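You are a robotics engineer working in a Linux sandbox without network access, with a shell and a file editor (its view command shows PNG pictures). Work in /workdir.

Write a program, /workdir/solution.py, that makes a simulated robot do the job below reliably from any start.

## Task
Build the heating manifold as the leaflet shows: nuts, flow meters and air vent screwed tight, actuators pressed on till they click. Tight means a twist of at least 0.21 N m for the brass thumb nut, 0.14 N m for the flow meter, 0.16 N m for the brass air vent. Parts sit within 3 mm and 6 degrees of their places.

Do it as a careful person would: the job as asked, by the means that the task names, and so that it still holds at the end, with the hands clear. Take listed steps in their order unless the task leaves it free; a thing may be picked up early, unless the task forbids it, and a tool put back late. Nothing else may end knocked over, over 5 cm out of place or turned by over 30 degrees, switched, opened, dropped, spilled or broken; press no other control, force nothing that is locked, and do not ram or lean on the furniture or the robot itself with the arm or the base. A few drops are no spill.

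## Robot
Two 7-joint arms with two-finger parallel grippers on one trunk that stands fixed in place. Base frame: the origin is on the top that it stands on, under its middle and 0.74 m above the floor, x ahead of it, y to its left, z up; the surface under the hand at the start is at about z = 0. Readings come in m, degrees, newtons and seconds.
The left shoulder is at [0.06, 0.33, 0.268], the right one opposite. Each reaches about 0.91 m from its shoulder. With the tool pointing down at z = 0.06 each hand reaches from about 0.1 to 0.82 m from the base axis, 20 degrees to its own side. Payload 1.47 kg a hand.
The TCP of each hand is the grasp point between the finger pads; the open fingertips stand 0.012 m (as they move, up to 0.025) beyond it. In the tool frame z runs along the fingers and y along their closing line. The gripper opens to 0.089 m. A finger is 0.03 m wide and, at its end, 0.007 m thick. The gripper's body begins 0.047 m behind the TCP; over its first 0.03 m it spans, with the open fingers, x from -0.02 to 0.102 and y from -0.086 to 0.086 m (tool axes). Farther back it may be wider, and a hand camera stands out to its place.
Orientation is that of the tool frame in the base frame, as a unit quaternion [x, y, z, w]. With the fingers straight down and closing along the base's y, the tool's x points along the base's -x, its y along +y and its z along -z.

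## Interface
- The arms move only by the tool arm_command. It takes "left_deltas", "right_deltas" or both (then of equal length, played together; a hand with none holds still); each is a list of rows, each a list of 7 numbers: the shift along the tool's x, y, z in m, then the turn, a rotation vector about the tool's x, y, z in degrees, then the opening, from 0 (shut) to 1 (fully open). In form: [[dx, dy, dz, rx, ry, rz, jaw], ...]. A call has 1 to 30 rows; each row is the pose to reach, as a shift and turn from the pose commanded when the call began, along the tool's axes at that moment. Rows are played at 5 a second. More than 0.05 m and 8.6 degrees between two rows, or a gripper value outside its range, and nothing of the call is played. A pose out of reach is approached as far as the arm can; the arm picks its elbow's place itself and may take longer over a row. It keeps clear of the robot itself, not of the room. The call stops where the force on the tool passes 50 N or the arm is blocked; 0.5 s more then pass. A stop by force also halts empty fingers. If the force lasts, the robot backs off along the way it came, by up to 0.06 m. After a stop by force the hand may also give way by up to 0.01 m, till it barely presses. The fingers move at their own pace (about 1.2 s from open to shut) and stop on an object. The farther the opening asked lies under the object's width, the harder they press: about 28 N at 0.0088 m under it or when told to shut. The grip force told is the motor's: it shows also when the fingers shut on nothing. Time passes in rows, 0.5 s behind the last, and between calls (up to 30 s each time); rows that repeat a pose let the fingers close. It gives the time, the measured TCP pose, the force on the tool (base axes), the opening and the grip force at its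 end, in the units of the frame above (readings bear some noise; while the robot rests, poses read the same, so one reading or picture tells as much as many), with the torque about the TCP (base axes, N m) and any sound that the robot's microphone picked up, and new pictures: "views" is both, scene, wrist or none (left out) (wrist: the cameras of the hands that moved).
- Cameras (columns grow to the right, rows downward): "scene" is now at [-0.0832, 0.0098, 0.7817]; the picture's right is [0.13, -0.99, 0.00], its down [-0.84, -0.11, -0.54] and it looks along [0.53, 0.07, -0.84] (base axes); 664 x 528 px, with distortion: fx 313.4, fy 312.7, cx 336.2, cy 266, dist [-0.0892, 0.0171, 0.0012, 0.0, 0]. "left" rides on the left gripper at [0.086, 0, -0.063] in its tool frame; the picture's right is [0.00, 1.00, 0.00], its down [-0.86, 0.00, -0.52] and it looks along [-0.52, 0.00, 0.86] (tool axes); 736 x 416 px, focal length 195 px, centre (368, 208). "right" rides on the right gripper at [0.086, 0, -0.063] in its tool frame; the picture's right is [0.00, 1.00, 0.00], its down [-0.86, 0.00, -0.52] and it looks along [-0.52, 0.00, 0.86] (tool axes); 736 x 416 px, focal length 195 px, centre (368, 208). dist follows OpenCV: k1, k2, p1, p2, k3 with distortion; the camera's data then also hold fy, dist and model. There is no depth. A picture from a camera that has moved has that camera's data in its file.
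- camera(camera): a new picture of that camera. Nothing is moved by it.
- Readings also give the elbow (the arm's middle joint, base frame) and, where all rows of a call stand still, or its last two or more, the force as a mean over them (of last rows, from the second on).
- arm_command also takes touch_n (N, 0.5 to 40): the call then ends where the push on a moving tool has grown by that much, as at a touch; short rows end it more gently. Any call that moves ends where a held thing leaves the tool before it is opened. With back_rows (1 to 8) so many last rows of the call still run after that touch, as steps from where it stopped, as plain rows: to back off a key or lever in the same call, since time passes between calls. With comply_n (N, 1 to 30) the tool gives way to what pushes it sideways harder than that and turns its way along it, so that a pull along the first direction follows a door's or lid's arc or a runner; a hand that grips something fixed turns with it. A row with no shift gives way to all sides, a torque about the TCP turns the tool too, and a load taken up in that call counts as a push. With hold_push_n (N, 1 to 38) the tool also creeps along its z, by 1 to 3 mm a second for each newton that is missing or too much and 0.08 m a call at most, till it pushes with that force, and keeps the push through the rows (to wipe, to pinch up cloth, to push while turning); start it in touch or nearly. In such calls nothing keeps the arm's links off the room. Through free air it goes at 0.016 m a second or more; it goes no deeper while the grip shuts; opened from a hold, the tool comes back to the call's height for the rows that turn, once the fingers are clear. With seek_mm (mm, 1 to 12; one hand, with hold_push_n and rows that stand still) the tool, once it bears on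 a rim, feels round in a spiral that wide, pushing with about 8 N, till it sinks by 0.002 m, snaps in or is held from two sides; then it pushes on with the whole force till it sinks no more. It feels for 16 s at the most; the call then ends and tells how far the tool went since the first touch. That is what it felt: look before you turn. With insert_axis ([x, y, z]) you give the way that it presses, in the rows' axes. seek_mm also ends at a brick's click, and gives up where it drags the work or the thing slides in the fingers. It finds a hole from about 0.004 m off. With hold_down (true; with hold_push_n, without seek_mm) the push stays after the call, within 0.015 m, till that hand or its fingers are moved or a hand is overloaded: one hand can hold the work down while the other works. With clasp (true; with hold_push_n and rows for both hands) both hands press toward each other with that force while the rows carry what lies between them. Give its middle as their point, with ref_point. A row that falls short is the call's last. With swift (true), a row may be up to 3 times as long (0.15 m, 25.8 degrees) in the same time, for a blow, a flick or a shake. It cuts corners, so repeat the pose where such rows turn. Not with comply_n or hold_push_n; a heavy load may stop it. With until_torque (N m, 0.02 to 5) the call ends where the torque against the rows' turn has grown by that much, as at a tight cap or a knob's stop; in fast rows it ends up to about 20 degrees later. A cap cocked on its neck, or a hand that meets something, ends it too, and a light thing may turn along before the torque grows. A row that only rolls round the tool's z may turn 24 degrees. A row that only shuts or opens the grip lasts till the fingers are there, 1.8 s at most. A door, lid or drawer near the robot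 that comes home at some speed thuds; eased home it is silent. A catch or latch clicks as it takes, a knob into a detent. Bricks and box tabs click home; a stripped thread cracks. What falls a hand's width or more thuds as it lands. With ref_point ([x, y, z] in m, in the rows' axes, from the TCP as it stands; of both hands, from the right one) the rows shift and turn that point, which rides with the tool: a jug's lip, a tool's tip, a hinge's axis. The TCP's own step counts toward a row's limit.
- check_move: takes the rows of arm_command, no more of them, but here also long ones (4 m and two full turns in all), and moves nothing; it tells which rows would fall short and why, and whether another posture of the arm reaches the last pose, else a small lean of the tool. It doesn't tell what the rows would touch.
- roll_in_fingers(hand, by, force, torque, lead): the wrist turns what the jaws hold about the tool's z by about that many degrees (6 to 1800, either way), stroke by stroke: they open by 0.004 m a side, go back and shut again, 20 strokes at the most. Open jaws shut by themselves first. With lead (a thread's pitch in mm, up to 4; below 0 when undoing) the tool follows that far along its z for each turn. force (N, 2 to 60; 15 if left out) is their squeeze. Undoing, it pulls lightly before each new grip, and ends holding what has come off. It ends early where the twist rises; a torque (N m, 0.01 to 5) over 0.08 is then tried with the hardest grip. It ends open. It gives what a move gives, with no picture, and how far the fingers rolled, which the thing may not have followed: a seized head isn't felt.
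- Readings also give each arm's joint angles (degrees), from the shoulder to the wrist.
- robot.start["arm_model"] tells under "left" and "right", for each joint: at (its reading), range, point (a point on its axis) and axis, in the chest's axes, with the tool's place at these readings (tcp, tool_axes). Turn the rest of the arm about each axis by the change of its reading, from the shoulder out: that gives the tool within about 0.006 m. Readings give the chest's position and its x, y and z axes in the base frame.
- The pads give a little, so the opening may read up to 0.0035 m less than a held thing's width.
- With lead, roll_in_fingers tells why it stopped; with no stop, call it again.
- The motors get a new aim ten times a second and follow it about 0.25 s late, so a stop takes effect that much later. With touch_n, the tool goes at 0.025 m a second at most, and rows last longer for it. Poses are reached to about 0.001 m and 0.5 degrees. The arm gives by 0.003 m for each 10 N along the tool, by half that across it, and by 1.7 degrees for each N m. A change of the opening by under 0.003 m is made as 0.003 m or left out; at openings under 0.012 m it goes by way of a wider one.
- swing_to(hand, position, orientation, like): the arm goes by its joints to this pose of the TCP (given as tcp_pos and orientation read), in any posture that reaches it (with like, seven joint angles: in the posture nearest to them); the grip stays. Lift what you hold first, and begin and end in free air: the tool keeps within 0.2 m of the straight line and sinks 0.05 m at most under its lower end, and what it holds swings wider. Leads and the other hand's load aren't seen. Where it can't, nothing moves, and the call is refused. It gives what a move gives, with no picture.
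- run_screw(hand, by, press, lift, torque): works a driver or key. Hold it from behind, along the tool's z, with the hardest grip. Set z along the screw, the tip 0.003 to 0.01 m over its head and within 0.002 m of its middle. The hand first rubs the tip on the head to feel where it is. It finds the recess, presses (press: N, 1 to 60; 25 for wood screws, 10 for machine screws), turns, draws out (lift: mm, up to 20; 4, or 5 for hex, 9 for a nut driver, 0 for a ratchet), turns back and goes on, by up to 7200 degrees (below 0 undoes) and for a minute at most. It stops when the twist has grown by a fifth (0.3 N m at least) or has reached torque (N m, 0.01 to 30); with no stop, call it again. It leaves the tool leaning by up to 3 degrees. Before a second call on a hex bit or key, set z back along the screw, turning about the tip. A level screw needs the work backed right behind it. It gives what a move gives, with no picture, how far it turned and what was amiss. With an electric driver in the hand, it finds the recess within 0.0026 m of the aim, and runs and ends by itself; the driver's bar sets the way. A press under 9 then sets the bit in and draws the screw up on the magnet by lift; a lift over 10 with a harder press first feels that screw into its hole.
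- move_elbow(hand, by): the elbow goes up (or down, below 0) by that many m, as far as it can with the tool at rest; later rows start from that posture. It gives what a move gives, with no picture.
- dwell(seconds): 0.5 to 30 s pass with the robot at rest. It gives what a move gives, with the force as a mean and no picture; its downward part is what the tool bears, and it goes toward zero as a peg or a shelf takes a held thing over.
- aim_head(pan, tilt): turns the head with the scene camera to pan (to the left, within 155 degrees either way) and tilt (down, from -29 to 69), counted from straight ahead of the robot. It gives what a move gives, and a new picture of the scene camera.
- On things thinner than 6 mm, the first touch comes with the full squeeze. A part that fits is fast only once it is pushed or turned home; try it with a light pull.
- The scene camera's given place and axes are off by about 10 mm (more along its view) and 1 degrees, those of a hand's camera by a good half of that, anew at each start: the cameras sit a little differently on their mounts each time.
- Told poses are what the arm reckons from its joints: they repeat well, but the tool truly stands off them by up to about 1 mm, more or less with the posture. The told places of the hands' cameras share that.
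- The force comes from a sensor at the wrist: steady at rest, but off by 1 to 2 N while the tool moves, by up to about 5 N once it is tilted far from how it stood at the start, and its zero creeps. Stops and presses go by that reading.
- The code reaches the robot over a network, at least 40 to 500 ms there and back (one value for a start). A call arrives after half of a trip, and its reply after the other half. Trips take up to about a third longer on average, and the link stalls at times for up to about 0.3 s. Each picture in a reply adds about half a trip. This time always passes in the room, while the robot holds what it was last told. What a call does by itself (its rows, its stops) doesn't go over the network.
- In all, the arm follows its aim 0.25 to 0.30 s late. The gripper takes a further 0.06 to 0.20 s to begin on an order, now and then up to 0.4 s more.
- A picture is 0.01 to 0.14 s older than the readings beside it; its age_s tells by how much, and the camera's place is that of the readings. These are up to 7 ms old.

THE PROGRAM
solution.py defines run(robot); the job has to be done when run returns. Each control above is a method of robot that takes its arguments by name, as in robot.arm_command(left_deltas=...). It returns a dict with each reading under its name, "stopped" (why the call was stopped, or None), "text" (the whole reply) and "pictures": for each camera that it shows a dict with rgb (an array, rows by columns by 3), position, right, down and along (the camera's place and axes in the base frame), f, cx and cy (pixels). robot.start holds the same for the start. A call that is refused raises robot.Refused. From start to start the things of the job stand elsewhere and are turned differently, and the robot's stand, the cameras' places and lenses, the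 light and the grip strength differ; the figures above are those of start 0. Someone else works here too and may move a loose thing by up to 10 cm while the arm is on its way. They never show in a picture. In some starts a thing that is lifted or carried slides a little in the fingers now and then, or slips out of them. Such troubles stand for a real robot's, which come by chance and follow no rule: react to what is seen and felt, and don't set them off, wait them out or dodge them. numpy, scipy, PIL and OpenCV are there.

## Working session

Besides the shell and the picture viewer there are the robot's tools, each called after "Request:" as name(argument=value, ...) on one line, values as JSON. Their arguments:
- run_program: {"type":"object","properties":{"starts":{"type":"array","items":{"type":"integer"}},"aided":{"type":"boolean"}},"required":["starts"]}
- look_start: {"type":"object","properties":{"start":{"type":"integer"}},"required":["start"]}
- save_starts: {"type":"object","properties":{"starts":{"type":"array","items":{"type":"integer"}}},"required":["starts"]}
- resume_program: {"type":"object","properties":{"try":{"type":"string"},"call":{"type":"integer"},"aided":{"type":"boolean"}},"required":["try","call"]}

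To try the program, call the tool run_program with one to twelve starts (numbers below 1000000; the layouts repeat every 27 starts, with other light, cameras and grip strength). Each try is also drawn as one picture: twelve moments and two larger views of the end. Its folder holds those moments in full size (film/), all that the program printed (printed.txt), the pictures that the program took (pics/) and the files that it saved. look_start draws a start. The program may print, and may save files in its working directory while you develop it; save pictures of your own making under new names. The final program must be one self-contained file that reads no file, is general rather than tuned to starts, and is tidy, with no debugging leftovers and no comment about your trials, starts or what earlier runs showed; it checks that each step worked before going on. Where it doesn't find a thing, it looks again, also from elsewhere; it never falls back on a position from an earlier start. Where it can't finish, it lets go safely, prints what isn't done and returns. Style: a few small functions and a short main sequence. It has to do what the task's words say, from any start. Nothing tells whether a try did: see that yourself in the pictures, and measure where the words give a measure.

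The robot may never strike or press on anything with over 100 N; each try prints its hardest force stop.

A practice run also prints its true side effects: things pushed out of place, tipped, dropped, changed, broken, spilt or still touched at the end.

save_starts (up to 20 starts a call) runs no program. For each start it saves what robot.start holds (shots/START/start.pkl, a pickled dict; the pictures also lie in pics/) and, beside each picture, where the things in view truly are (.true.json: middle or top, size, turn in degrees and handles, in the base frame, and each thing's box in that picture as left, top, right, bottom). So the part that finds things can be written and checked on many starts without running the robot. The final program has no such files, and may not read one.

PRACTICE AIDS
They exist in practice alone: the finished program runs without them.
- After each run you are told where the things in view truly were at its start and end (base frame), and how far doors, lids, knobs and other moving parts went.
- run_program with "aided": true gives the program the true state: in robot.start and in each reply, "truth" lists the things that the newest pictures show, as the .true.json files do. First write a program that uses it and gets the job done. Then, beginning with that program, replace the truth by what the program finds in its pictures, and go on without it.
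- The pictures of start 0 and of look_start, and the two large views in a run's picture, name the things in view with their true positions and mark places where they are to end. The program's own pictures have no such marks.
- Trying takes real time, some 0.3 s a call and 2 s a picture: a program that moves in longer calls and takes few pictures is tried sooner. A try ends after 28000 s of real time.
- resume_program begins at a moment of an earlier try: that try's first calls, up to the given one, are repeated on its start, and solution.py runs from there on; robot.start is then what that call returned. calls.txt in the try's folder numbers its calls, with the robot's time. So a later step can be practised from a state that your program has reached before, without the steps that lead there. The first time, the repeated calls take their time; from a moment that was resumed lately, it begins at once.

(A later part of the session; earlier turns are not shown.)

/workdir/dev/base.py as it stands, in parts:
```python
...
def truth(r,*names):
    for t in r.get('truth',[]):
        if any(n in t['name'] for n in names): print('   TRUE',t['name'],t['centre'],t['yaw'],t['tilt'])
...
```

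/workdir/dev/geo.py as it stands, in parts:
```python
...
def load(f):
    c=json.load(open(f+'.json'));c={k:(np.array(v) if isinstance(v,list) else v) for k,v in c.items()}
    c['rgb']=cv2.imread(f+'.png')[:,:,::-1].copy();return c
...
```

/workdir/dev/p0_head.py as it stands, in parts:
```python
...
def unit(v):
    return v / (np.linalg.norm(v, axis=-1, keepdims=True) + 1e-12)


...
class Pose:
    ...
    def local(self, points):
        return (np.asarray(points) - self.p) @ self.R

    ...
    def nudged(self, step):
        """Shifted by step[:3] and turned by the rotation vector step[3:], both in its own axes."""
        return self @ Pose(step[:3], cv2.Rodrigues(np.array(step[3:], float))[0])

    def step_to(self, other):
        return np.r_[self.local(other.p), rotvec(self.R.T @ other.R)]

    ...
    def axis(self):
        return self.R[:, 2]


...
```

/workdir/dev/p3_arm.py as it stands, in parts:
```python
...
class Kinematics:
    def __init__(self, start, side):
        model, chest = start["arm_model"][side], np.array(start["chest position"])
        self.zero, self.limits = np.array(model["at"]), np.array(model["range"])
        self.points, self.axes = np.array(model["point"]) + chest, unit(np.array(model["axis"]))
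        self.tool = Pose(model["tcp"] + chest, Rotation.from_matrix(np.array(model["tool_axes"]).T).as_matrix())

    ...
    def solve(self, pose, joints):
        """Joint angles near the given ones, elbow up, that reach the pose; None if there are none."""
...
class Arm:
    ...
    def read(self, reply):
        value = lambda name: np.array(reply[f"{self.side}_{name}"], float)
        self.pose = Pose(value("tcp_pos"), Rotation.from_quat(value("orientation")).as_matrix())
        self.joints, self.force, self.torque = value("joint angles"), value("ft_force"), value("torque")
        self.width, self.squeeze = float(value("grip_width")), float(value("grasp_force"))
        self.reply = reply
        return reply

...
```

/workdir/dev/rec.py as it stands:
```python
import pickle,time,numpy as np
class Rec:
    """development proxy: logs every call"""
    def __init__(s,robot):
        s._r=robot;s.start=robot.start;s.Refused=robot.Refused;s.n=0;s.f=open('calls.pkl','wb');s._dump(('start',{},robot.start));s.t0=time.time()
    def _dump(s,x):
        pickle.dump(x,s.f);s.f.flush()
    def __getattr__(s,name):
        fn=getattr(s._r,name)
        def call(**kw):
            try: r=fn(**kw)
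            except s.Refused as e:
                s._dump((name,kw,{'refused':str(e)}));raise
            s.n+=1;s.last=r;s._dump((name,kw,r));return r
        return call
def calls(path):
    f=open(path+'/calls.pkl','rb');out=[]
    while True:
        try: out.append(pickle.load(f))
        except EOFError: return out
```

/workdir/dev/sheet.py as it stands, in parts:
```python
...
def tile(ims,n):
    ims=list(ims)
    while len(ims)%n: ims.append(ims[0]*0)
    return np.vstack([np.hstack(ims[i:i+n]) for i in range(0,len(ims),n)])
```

```bash
cd /workdir
cat > dev/p1_shapes.py <<'E'

# ---------------------------------------------------------------- shapes (given in mm, kept in m)

class Round:
    """A piece turned about an upright axis; `bore` hollows it and `taper` is its radius at the top."""

    def __init__(self, look, bottom, top, radius, taper=None, bore=0.0, x=0.0, y=0.0):
        self.look, self.centre = look, np.array([x, y, 0]) * MM
        self.bottom, self.top, self.bore = bottom * MM, top * MM, bore * MM
        self.radii = np.array([radius, taper or radius]) * MM
        self.flat = top - bottom < 0.5

    def circle(self, radius, z, spacing):
        count = max(8, int(2 * np.pi * radius / spacing))
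        a = np.arange(count) * 2 * np.pi / count
        out = np.stack([np.cos(a), np.sin(a), 0 * a], 1)
        return self.centre + out * radius + Z * z, out

    def creases(self, spacing):
        rims = [(self.radii[1], self.top)] + [(self.radii[0], self.bottom)] * (not self.flat)
        rims += [(self.bore, z) for _, z in rims if self.bore]
        return [(p, np.cross(Z, out)) for p, out in (self.circle(r, z, spacing) for r, z in rims)]

    def limbs(self, eye, spacing):
        if self.top - self.bottom < 4 * MM:
            return []
        count = max(2, int((self.top - self.bottom) / spacing))
        share = (np.arange(count)[:, None] + 0.5) / count
        dx, dy = (eye - self.centre)[:2]
        half = np.arccos(min(1.0, self.radii[0] / (np.hypot(dx, dy) + 1e-9)))
        found = []
        for a in np.arctan2(dy, dx) + np.array([half, -half]):
            low, high = (np.array([r * np.cos(a), r * np.sin(a), z]) for r, z in zip(self.radii, (self.bottom, self.top)))
            found.append((self.centre + low + share * (high - low), np.tile(unit(high - low), (count, 1))))
        return found

    def skin(self, spacing):
        found = []
        count = int(np.ceil((self.top - self.bottom) / spacing)) * (not self.flat)
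        for share in (np.arange(count) + 0.5) / max(count, 1):
            radius = self.radii @ [1 - share, share]
            p, out = self.circle(radius, self.bottom + share * (self.top - self.bottom), spacing)
            found.append((p, out, 2 * np.pi * radius * (self.top - self.bottom) / count / len(p)))
        for outer, z, way in [(self.radii[1], self.top, Z), (self.radii[0], self.bottom, -Z)][:2 - self.flat]:
            count = int(np.ceil((outer - self.bore) / spacing))
            for radius in self.bore + (np.arange(count) + 0.5) / count * (outer - self.bore):
                p, out = self.circle(radius, z, spacing)
                found.append((p, 0 * out + way, 2 * np.pi * radius * (outer - self.bore) / count / len(p)))
        return found

    def span(self, start, way, radius):
        s = start[:, :2] - self.centre[:2]
        a, b = (way[:, :2] ** 2).sum(1) + 1e-18, (s * way[:, :2]).sum(1)
        root = np.sqrt(np.maximum(b * b - a * ((s * s).sum(1) - radius ** 2), 0))
        return (-b - root) / a, (-b + root) / a

    def cuts(self, start, way, slack):
        """Which of the segments from start to start + way pass through this piece."""
        if self.flat:
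            return np.zeros(len(start), bool)
        enter, leave = self.span(start, way, self.radii.min() - slack)
        t = (np.array([[self.bottom + slack], [self.top - slack]]) - start[:, 2]) / (way[:, 2] + 1e-12)
        enter, leave = np.maximum(np.maximum(enter, t.min(0)), 0), np.minimum(np.minimum(leave, t.max(0)), 1)
        if not self.bore:
            return enter < leave
        inner = self.span(start, way, self.bore + slack)
        return (enter < leave) & ((enter < inner[0]) | (leave > inner[1]))

    def distance(self, points):
        out = np.linalg.norm((points - self.centre)[..., :2], axis=-1) - self.radii.max()
        over = np.abs(points[..., 2] - (self.top + self.bottom) / 2) - (self.top - self.bottom) / 2
        return np.hypot(np.maximum(out, 0), np.maximum(over, 0)) + np.minimum(np.maximum(out, over), 0)


class Block:
    """A box; one without thickness is a printed patch. Only sharp ones are fitted by their edges."""

    def __init__(self, look, xs, ys, zs, sharp=True):
        self.look, self.sharp = look, sharp
        self.low, self.high = np.sort([xs, ys, zs], axis=1).T * MM
        self.size = self.high - self.low

    def grid(self, axes, spacing):
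        """Points spread along the given axes, at both ends of the others."""
        ticks = []
        for k in range(3):
            count = max(1, int(round(self.size[k] / spacing)))
            spread = self.low[k] + (np.arange(count) + 0.5) / count * self.size[k]
            ticks.append(spread if k in axes else np.unique([self.low[k], self.high[k]]))
        return np.stack(np.meshgrid(*ticks), -1).reshape(-1, 3)

    def creases(self, spacing):
        lines = [(self.grid([k], spacing), k) for k in range(3) if self.size[k] > 2.5 * MM and self.sharp]
        return [(p, 0 * p + np.eye(3)[k]) for p, k in lines]

    def limbs(self, eye, spacing):
        return []

    def skin(self, spacing):
        found = []
        for k in range(3):
            across = [j for j in range(3) if j != k]
            if self.size[across].min() > 0:
                p = self.grid(across, spacing)
                side = np.sign(p[:, [k]] - (self.low + self.high)[k] / 2) if self.size[k] else np.sign(p[:, [k]])
                found.append((p, side * np.eye(3)[k], self.size[across].prod() * (1 + bool(self.size[k])) / len(p)))
        return found

    def cuts(self, start, way, slack):
        if self.size.min() <= 2 * slack:
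            return np.zeros(len(start), bool)
        t = (np.array([self.low + slack, self.high - slack])[:, None] - start) / (way + 1e-12)
        return np.maximum(t.min(0).max(1), 0) < np.minimum(t.max(0).min(1), 1)

    def distance(self, points):
        out = np.abs(points - (self.low + self.high) / 2) - self.size / 2
        return np.linalg.norm(np.maximum(out, 0), axis=-1) + np.minimum(out.max(-1), 0)


class Shape:
    """Pieces in one frame; a later piece covers the skin of an earlier one."""

    def __init__(self, *pieces, spacing=3.0):
        self.pieces, self.spacing = pieces, spacing * MM
        self.creases = [line for piece in pieces for line in piece.creases(self.spacing)]
        points, normals, areas, looks = [], [], [], []
        for k, piece in enumerate(pieces):
            for p, n, area in piece.skin(1.4 * self.spacing):
                bare = np.ones(len(p), bool)
                for j, other in enumerate(pieces):
                    if j != k:
                        bare &= other.distance(p + n * 0.3 * MM * (j < k)) > 0.1 * MM * (j > k)
                points.append(p[bare])
                normals.append(n[bare])
                areas += [area] * bare.sum()
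                looks += [piece.look] * bare.sum()
        self.points, self.normals = np.vstack(points), np.vstack(normals)
        self.areas, self.looks = np.array(areas), np.array(looks)
        self.middle = (self.points.min(0) + self.points.max(0)) / 2
        self.reach = np.linalg.norm(self.points - self.middle, axis=1).max()

    def hides(self, points, eye, slack=0.3 * MM):
        return np.any([piece.cuts(points, eye - points, slack) for piece in self.pieces if piece.look != "clear"], 0)

    def distance(self, points):
        return np.min([piece.distance(points) for piece in self.pieces], 0)

    def outline(self, eye):
        """Points and directions of the edges that show from the eye."""
        lines = self.creases + [line for piece in self.pieces for line in piece.limbs(eye, self.spacing)]
        points, tangents = (np.vstack(part) for part in zip(*lines))
        shown = ~self.hides(points, eye)
        return points[shown], tangents[shown]


def bar_shape(colour):
    """Along x lies the bar, with the thermometer well at +x; z points up from its axis."""
    pieces = [Block("steel", (-142, 142), (-16, 16), (-12, 12)), Block("steel", (-142, 142), (-12, 12), (-16, 16)),
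              Block("steel", (-142, 142), (-14.3, 14.3), (-14.3, 14.3), sharp=False),
              Round("brass", 16, 37, 9, bore=4, x=WELL), Round("brass", 16, 19, 14, x=VENT_PORT)]
    pieces.append(Round("brass", 19, 28, 6.5, x=VENT_PORT) if colour == "red" else Round("brass", 19, 25, 9, x=VENT_PORT))
    for x in PORTS:
        pieces += [Round("brass", -38, -16, 10, x=x), Round("brass", 16, 19, 14, x=x)]
        pieces.append(Round("brass", 19, 31, 8, x=x) if colour == "red" else Round("brass", 19, 31, 12.5, x=x))
    for s in (-1, 1):
        pieces += [Block("brass", (142 * s, 155 * s), (-14, 14), (-12, 12), sharp=False),
                   Block(colour, (-70, 70), (16 * s, 16 * s), (-6, 6)),
                   Block(colour, (105 * s, 109 * s), (-13, 13), (16.3, 16.3))]
        pieces += [Block(colour, (105 * s, 109 * s), (y, y), (-12, 12)) for y in (-16.3, 16.3)]
    return Shape(*pieces, spacing=5)


def base_shape():
    """The origin is the middle of the plate's top."""
    pieces = [Block("plate", (-85, 85), (-150, 150), (-4, 0))]
    for s, colour in ((1, "red"), (-1, "blue")):
        pieces += [Block(colour, (69 * s, 81 * s), (-70, 70), (0.2, 0.2)), Block(colour, (7 * s, 21 * s), (-25, 25), (0.2, 0.2)),
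                   Block("steel", (-71, 71), (78 * s, 98 * s), (0, 31), sharp=False), Round("steel", 31, 90, 3, y=STUD * s)]
        pieces += [Block("steel", (x, x + 6), (78 * s, 98 * s), (31, 50), sharp=False) for x in (-67.5, -28.5, 22.5, 61.5)]
    return Shape(*pieces, spacing=5)


def thermometer_shape(colour):
    return Shape(Round("steel", 0, 19, 3.5), Round(colour, 19, 31, 18), Round("white", 31, 31, 15))


def fingertip(opening):
    """How far the fingertips stand beyond the TCP: they swing on 55 mm links."""
    return np.sqrt(0.055 ** 2 - (opening / 2 - 0.009) ** 2) - 0.030


def hand_pieces(opening):
    tip, gap = fingertip(opening) / MM, opening / 2 / MM
    pieces = [Block("white", (-34, 34), (-54, 54), (-150, -47))]
    for s in (-1, 1):
        pieces += [Block("black", (-half, half), (s * (gap + inner), s * (gap + outer)), (tip - far, tip - near))
                   for half, inner, outer, near, far in
                   ((15, 0, 7, 0, 14), (15, 0, 12, 14, 42), (16, 0, 22, 42, 56), (12, 0, 36, 56, 66), (12, 0, 50, 66, 85))]
    return pieces


PORTS, WELL, VENT_PORT, STUD, BAR_OFFSET = (-50, 0, 50), 127, -127, 88, 45
SHAPES = {
    "base": base_shape(),
    "red bar": bar_shape("red"),
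    "blue bar": bar_shape("blue"),
    "strap": Shape(Block("steel", (-66, 66), (-10, 10), (0, 10)), Block("steel", (-66, -62), (-10, 10), (-5, 0), False),
                   Block("steel", (62, 66), (-10, 10), (-5, 0), False), Round("black", 10, 10, 4)),
    "nut": Shape(Round("brass", 0, 14, 14), Round("black", 14, 14, 3)),
    "meter": Shape(Round("brass", 0, 15, 13), Round("black", 15, 27, 9), Round("clear", 27, 62, 7)),
    "collar": Shape(Round("red", 0, 13, 15.5, bore=10.5)),
    "vent": Shape(Round("brass", 0, 11, 11), Round("brass", 11, 48, 15), Round("black", 48, 56, 4)),
    "actuator": Shape(Round("grey", 0, 8, 18), Round("white", 8, 31, 21), Round("grey", 31, 34, 21), Round("white", 34, 46, 21),
                      Round("white", 46, 50, 21, 16), Round("blue", 50.5, 50.5, 9)),
    "red thermometer": thermometer_shape("red"),
    "blue thermometer": thermometer_shape("blue"),
}

E
cat > dev/p2_see.py <<'E'

# ---------------------------------------------------------------- pictures

CAMERA = Pose([0.086, 0, -0.063], np.array([[0, 1, 0], [-0.8557, 0, -0.5175], [-0.5175, 0, 0.8557]]).T)


def sample(image, uv):
    flat = np.ascontiguousarray(uv.reshape(-1, 2), np.float32)
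    count = len(flat)
    flat = np.resize(flat, (count // 1024 + 1, 1024, 2))
    values = cv2.remap(image, flat, None, cv2.INTER_LINEAR, borderMode=cv2.BORDER_REPLICATE)
    return values.reshape(-1, *image.shape[2:])[:count].reshape(*uv.shape[:-1], *image.shape[2:])


class Picture:
    """A hand camera's picture; `mount` is how the camera truly sits, from where it is told to be."""

    def __init__(self, data, opening, mount):
        axes = np.array([data["right"], data["down"], data["along"]]).T
        self.told = Pose(data["position"], Rotation.from_matrix(axes).as_matrix())
        self.tool, self.camera = self.told @ CAMERA.inv(), self.told @ mount
        self.focal, self.centre = data["f"], np.array([data["cx"], data["cy"]]) - 0.5
        self.rgb = data["rgb"]
        self.tones = np.sqrt(self.rgb.astype(np.float32) / 255)
        self.hand = hand_pieces(opening)

    def project(self, points, camera=None):
        q = (camera or self.camera).local(points)
        return self.centre + self.focal * q[..., :2] / np.maximum(q[..., 2:], 1e-3)

    def rays(self, uv):
        q = (np.asarray(uv) - self.centre) / self.focal
        return unit(np.concatenate([q, np.ones_like(q[..., :1])], -1) @ self.camera.R.T)

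    def on_level(self, uv, z):
        way = self.rays(uv)
        return self.camera.p + way * (z - self.camera.p[2]) / np.minimum(way[..., 2:], -1e-3)

    def shows(self, points, others=(), margin=1.0 * MM):
        """Which points are in the picture and behind neither the hand nor one of the other things."""
        uv = self.project(points)
        shown = ((uv > 3) & (uv < np.array(self.rgb.shape[1::-1]) - 4)).all(-1)
        near, eye = self.tool.local(points), self.tool.local(self.camera.p)
        if (uv[:, 1] > 215).any():
            for piece in self.hand:
                shown &= ~piece.cuts(near, eye - near, -margin)
        for other in others:
            eye = other.pose.local(self.camera.p)
            way = unit(other.pose.local(points) - eye)
            if len(way) and np.linalg.norm(np.cross(other.shape.middle - eye, way), axis=1).min() < other.shape.reach:
                shown &= ~other.shape.hides(other.pose.local(points), eye)
        return shown

    def outline(self, shape, pose, others=()):
        """The shape's edges that show: their points in its frame, and their places and normals in the picture."""
        points, tangents = shape.outline(pose.local(self.camera.p))
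        uv = self.project(pose(points))
        along = self.project(pose(points + tangents * MM)) - uv
        length = np.linalg.norm(along, axis=1)
        keep = self.shows(pose(points), others) & (length > 0.25 * length.max(initial=0))
        return points[keep], uv[keep], unit(along[keep][:, ::-1] * [1, -1])

    def edges_near(self, uv, normals, span):
        """For each place, how far along its normal the best edge lies, and how clear that edge is (0 to 1)."""
        steps = np.arange(-span - 1, span + 1.01, 0.5)
        lines = uv[:, None] + steps[:, None] * normals[:, None]
        sideways = normals[:, None, ::-1] * [1, -1]
        profile = sum(sample(self.tones, lines + k * sideways) for k in (-1, 0, 1)) / 3
        slope = np.linalg.norm(profile[:, 2:] - profile[:, :-2], axis=-1)
        before, here, after = slope[:, :-2], slope[:, 1:-1], slope[:, 2:]
        merit = (here >= before) * (here > after) * here / (here + 0.06) * np.exp(-(steps[2:-2] / span) ** 2)
        rows, best = np.arange(len(uv)), merit.argmax(1)
        a, b, c = before[rows, best], here[rows, best], after[rows, best]
        offset = steps[2:-2][best] + 0.25 * np.clip((a - c) / (a - 2 * b + c - 1e-9), -1, 1)
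        return offset, (merit.max(1, initial=0) > 0) * b * b / (b * b + 0.04 ** 2)


class Thing:
    def __init__(self, kind, pose):
        self.kind, self.shape, self.pose = kind, SHAPES[kind], pose

    @property
    def middle(self):
        return self.pose(self.shape.middle)


def solve_edges(measure, count, leeway, spans):
    """Robust Gauss-Newton. measure(x, span) gives a function of the parameters for the edges' misses, and their weights."""
    x = np.zeros(count)
    for span in spans:
        misses, weights = measure(x, span)
        if not len(weights):
            break
        now = misses(x)
        J = np.stack([(misses(x + step) - now) / 1e-5 for step in np.eye(count) * 1e-5], 1)
        step = np.zeros(count)
        for scale in (0.6 * span, 0.3 * span, 0.3 * span, 0.25 * span):
            w = weights / (1 + ((now + J @ step) / scale) ** 2) ** 2
            stiffness = np.diag(2.0 / np.asarray(leeway, float) ** 2)
            step = np.linalg.solve(J.T @ (J * w[:, None]) + stiffness, -J.T @ (w * now) - stiffness @ x)
        x = x + step
    return x


def calibrate(pictures, base):
    """Fits the camera's mount and the base's pose to pictures of the base from several sides."""
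    shape = SHAPES["base"]
    mounts = [picture.camera for picture in pictures]

    def measure(x, span):
        found = []
        for picture, mount in zip(pictures, mounts):
            picture.camera = mount.nudged(x[:6])
            points, uv, normals = picture.outline(shape, base.nudged(x[6:]))
            offset, weight = picture.edges_near(uv, normals, span)
            found.append((picture, mount, points, uv + normals * offset[:, None], normals, weight * (points[:, 2] < MM)))
        misses = lambda y: np.concatenate([((picture.project(base.nudged(y[6:])(points), mount.nudged(y[:6])) - uv) * normals).sum(1)
                                           for picture, mount, points, uv, normals, _ in found])
        return misses, np.concatenate([f[-1] for f in found])

    x = solve_edges(measure, 12, [0.02] * 3 + [0.03] * 3 + [0.03, 0.03, 0.0002, 1e-4, 1e-4, 0.05], (4, 3, 2, 2, 1.5))
    misses, weights = measure(x, 2)
    return pictures[0].told.inv() @ pictures[0].camera, base.nudged(x[6:]), np.median(np.abs(misses(x)[weights > 0.5]))

E
cat > dev/build.py <<'E'
import glob
def source(): return ''.join(open(f).read() for f in sorted(glob.glob('/workdir/dev/p[0-9]_*.py')))
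if __name__=='__main__': open('/workdir/dev/sol.py','w').write(source())
E
cat > /tmp/a.py <<'E'
import sys;sys.path.insert(0,'dev')
import build;exec(build.source())
from rec import *
M=[]
for s in (3,5,6,15):
    C=calls(f'runs/009_start{s}')
    for i,(n,k,r) in enumerate(C):
        if n=='camera':
            side=k['camera'];c=r['pictures'][side];q=C[i-1][2]
            T=Pose(q[side+'_tcp_pos'],Rotation.from_quat(q[side+'_orientation']).as_matrix())
            M.append(CAMERA.step_to(T.inv()@Picture(c,0.08,Pose()).told))
M=np.array(M);print(np.round(np.median(M,0)*1000,2),np.round(M.std(0)*1000,2),np.round(abs(M).max(0)*1000,2))
# colours
import collections
ims=[]
for s in range(0,30,1):
    if s==29: s=54
    d=pickle.load(open(f'shots/{s}/start.pkl','rb'))
    ims.append(np.hstack([d['pictures']['left']['rgb'][0:230:2,60:700:2],d['pictures']['right']['rgb'][0:230:2,200:520:2]])[:,:,::-1])
cv2.imwrite('/tmp/o.png',np.vstack([np.hstack(ims[i:i+3]) for i in range(0,30,3)]))
E
python3 /tmp/a.py
```

```text
[ 0.07 -0.11 -0.01  0.42 -0.07 -0.4 ] [0.4  0.39 0.33 1.37 1.   1.36] [1.15 1.28 0.7  3.35 2.62 4.52]
```

View /tmp/o.png

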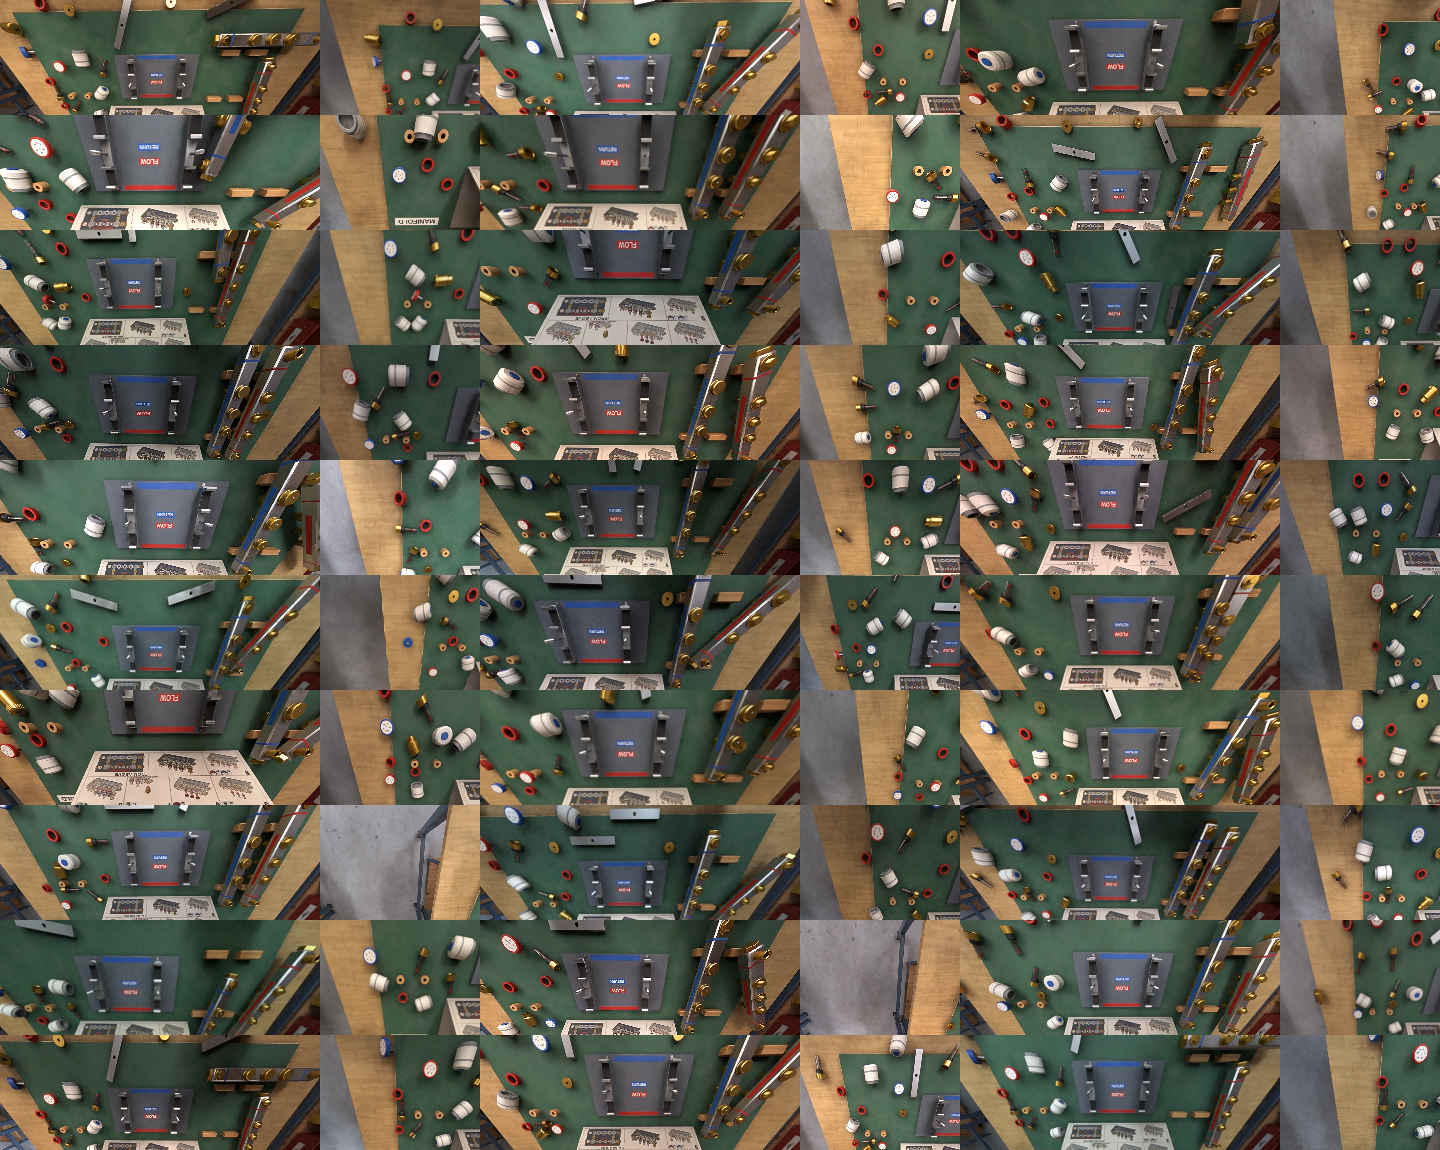

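```bash
cd /workdir; cat > /tmp/a.py <<'E'
import sys;sys.path.insert(0,'dev')
import build;exec(build.source())
from rec import *
for s in (3,5,6,15):
    C=calls(f'runs/009_start{s}');aim={};A=[];B=[]
    for i,(n,k,r) in enumerate(C):
        if n=='start':
            for side in ('left','right'): aim[side]=Picture(r['pictures'][side],.08,Pose()).tool
        if n=='swing_to': aim[k['hand']]=Pose(k['position'],Rotation.from_quat(k['orientation']).as_matrix())
        if n=='arm_command':
            side='left' if 'left_deltas' in k else 'right';w=k[side+'_deltas'][-1];aim[side]=aim[side].nudged(np.r_[w[:3],np.radians(w[3:6])])
        if n=='camera':
            side=k['camera'];c=r['pictures'][side];q=C[i-1][2]
            T=Pose(q[side+'_tcp_pos'],Rotation.from_quat(q[side+'_orientation']).as_matrix());P=Picture(c,0.08,Pose()).tool
            A.append(T.p-aim[side].p);B.append(P.p-aim[side].p)
            if s==3: print(side,np.round(A[-1]*1000,1),np.round(B[-1]*1000,1),np.round(np.degrees(aim[side].step_to(T)[3:]),2),np.round(np.degrees(aim[side].step_to(P)[3:]),2))
    print(s,np.std(A,0)*1000,np.std(B,0)*1000)
E
python3 /tmp/a.py
```

```text
left [-0.2  0.5  0.2] [-0.   0.1  0. ] [ 0.02 -0.12  0.03] [-0.01 -0.04 -0.01]
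left [0.3 0.4 0.1] [ 0.8  0.3 -0.4] [ 0.05 -0.24  0.06] [-0.01 -0.15  0.13]
left [0.2 0.5 0.3] [ 0.7 -0.   0.1] [-0.05 -0.06 -0.14] [ 0.11 -0.16 -0.17]
left [0.4 0.2 0.5] [ 0.6 -0.5  0.4] [ 0.06  0.23 -0.01] [-0.01  0.04 -0.07]
left [ 0.6  0.8 -0.5] [ 1.3  0.6 -0.5] [ 0.18  0.23 -0.03] [0.2  0.2  0.01]
left [ 0.3 -0.2 -0.4] [ 0.8 -0.2 -0.6] [-0.02 -0.05  0.16] [-0.    0.1   0.13]
left [ 0.  -0.7 -0. ] [ 0.5 -0.6 -0.3] [-0.11 -0.14  0.2 ] [-0.02  0.05  0.21]
left [-0.2 -0.3  0.2] [ 0.3 -0.4 -0.2] [-0.06 -0.1   0.25] [-0.04  0.04  0.27]
right [ 0.1 -0.2 -0.2] [-0.4 -0.1  0.2] [ 0.   -0.23  0.11] [-0.1  -0.15  0.1 ]
right [ 0.5  0.2 -0.3] [0.3 0.3 0.4] [-0.01  0.02  0.2 ] [-0.02  0.02  0.07]
right [-0.2 -0.7 -0.4] [-0.1 -0.5 -0.2] [ 0.21 -0.03  0.  ] [0.32 0.02 0.04]
right [ 0.4 -0.1  0.4] [-0.   0.1  0.1] [-0.11  0.04  0.1 ] [-0.04  0.19  0.09]
right [ 0.2 -0.3 -0.2] [ 0.2 -0.4  0.2] [ 0.06  0.09 -0.15] [ 0.19 -0.02 -0.07]
right [-0.5 -0.7  0.1] [-0.7 -0.9  0.6] [ 0.03 -0.26  0.09] [-0.01 -0.29  0.07]
right [-0.5  0.4 -0.2] [-0.9  0.2  0.2] [ 0.04 -0.15  0.04] [-0.01 -0.28  0.05]
right [-0.4  0.4  0.1] [-0.6  0.2  0.2] [ 0.04 -0.17  0.04] [ 0.02 -0.28  0.04]
3 [0.34784246 0.47066699 0.28976477] [0.59879954 0.38551393 0.33894462]
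5 [0.47159431 0.40302624 0.36952935] [0.47658944 0.33629799 0.39666191]
6 [0.37635998 0.32966003 0.32265217] [0.37951581 0.42963689 0.32096841]
15 [0.28928413 0.43268306 0.31934212] [0.36568877 0.38602024 0.36972616]
```

```bash
cd /workdir; cat > /tmp/a.py <<'E'
import sys;sys.path.insert(0,'dev')
import build;exec(build.source())
from rec import *
ims=[]
for s in (3,5,6,15):
    C=calls(f'runs/009_start{s}')
    P=[r['pictures']['right'] for n,k,r in C if n=='camera' and k['camera']=='right']
    im=P[5]['rgb'][:250,100:640]
    f=cv2.GaussianBlur(im.astype('f4'),(0,0),0.6)+4
    l=np.log(f);a=l[...,0]-l[...,1];b=l[...,1]-l[...,2]
    cm=lambda v,lo,hi:cv2.applyColorMap(np.clip((v-lo)/(hi-lo)*255,0,255).astype('u1'),cv2.COLORMAP_TURBO)
    ims.append(np.hstack([im[:,:,::-1],cm(a,-0.6,1.0),cm(b,-0.3,1.3)]))
cv2.imwrite('/tmp/o.png',np.vstack(ims))
E
python3 /tmp/a.py
```

```text
(no output)
```

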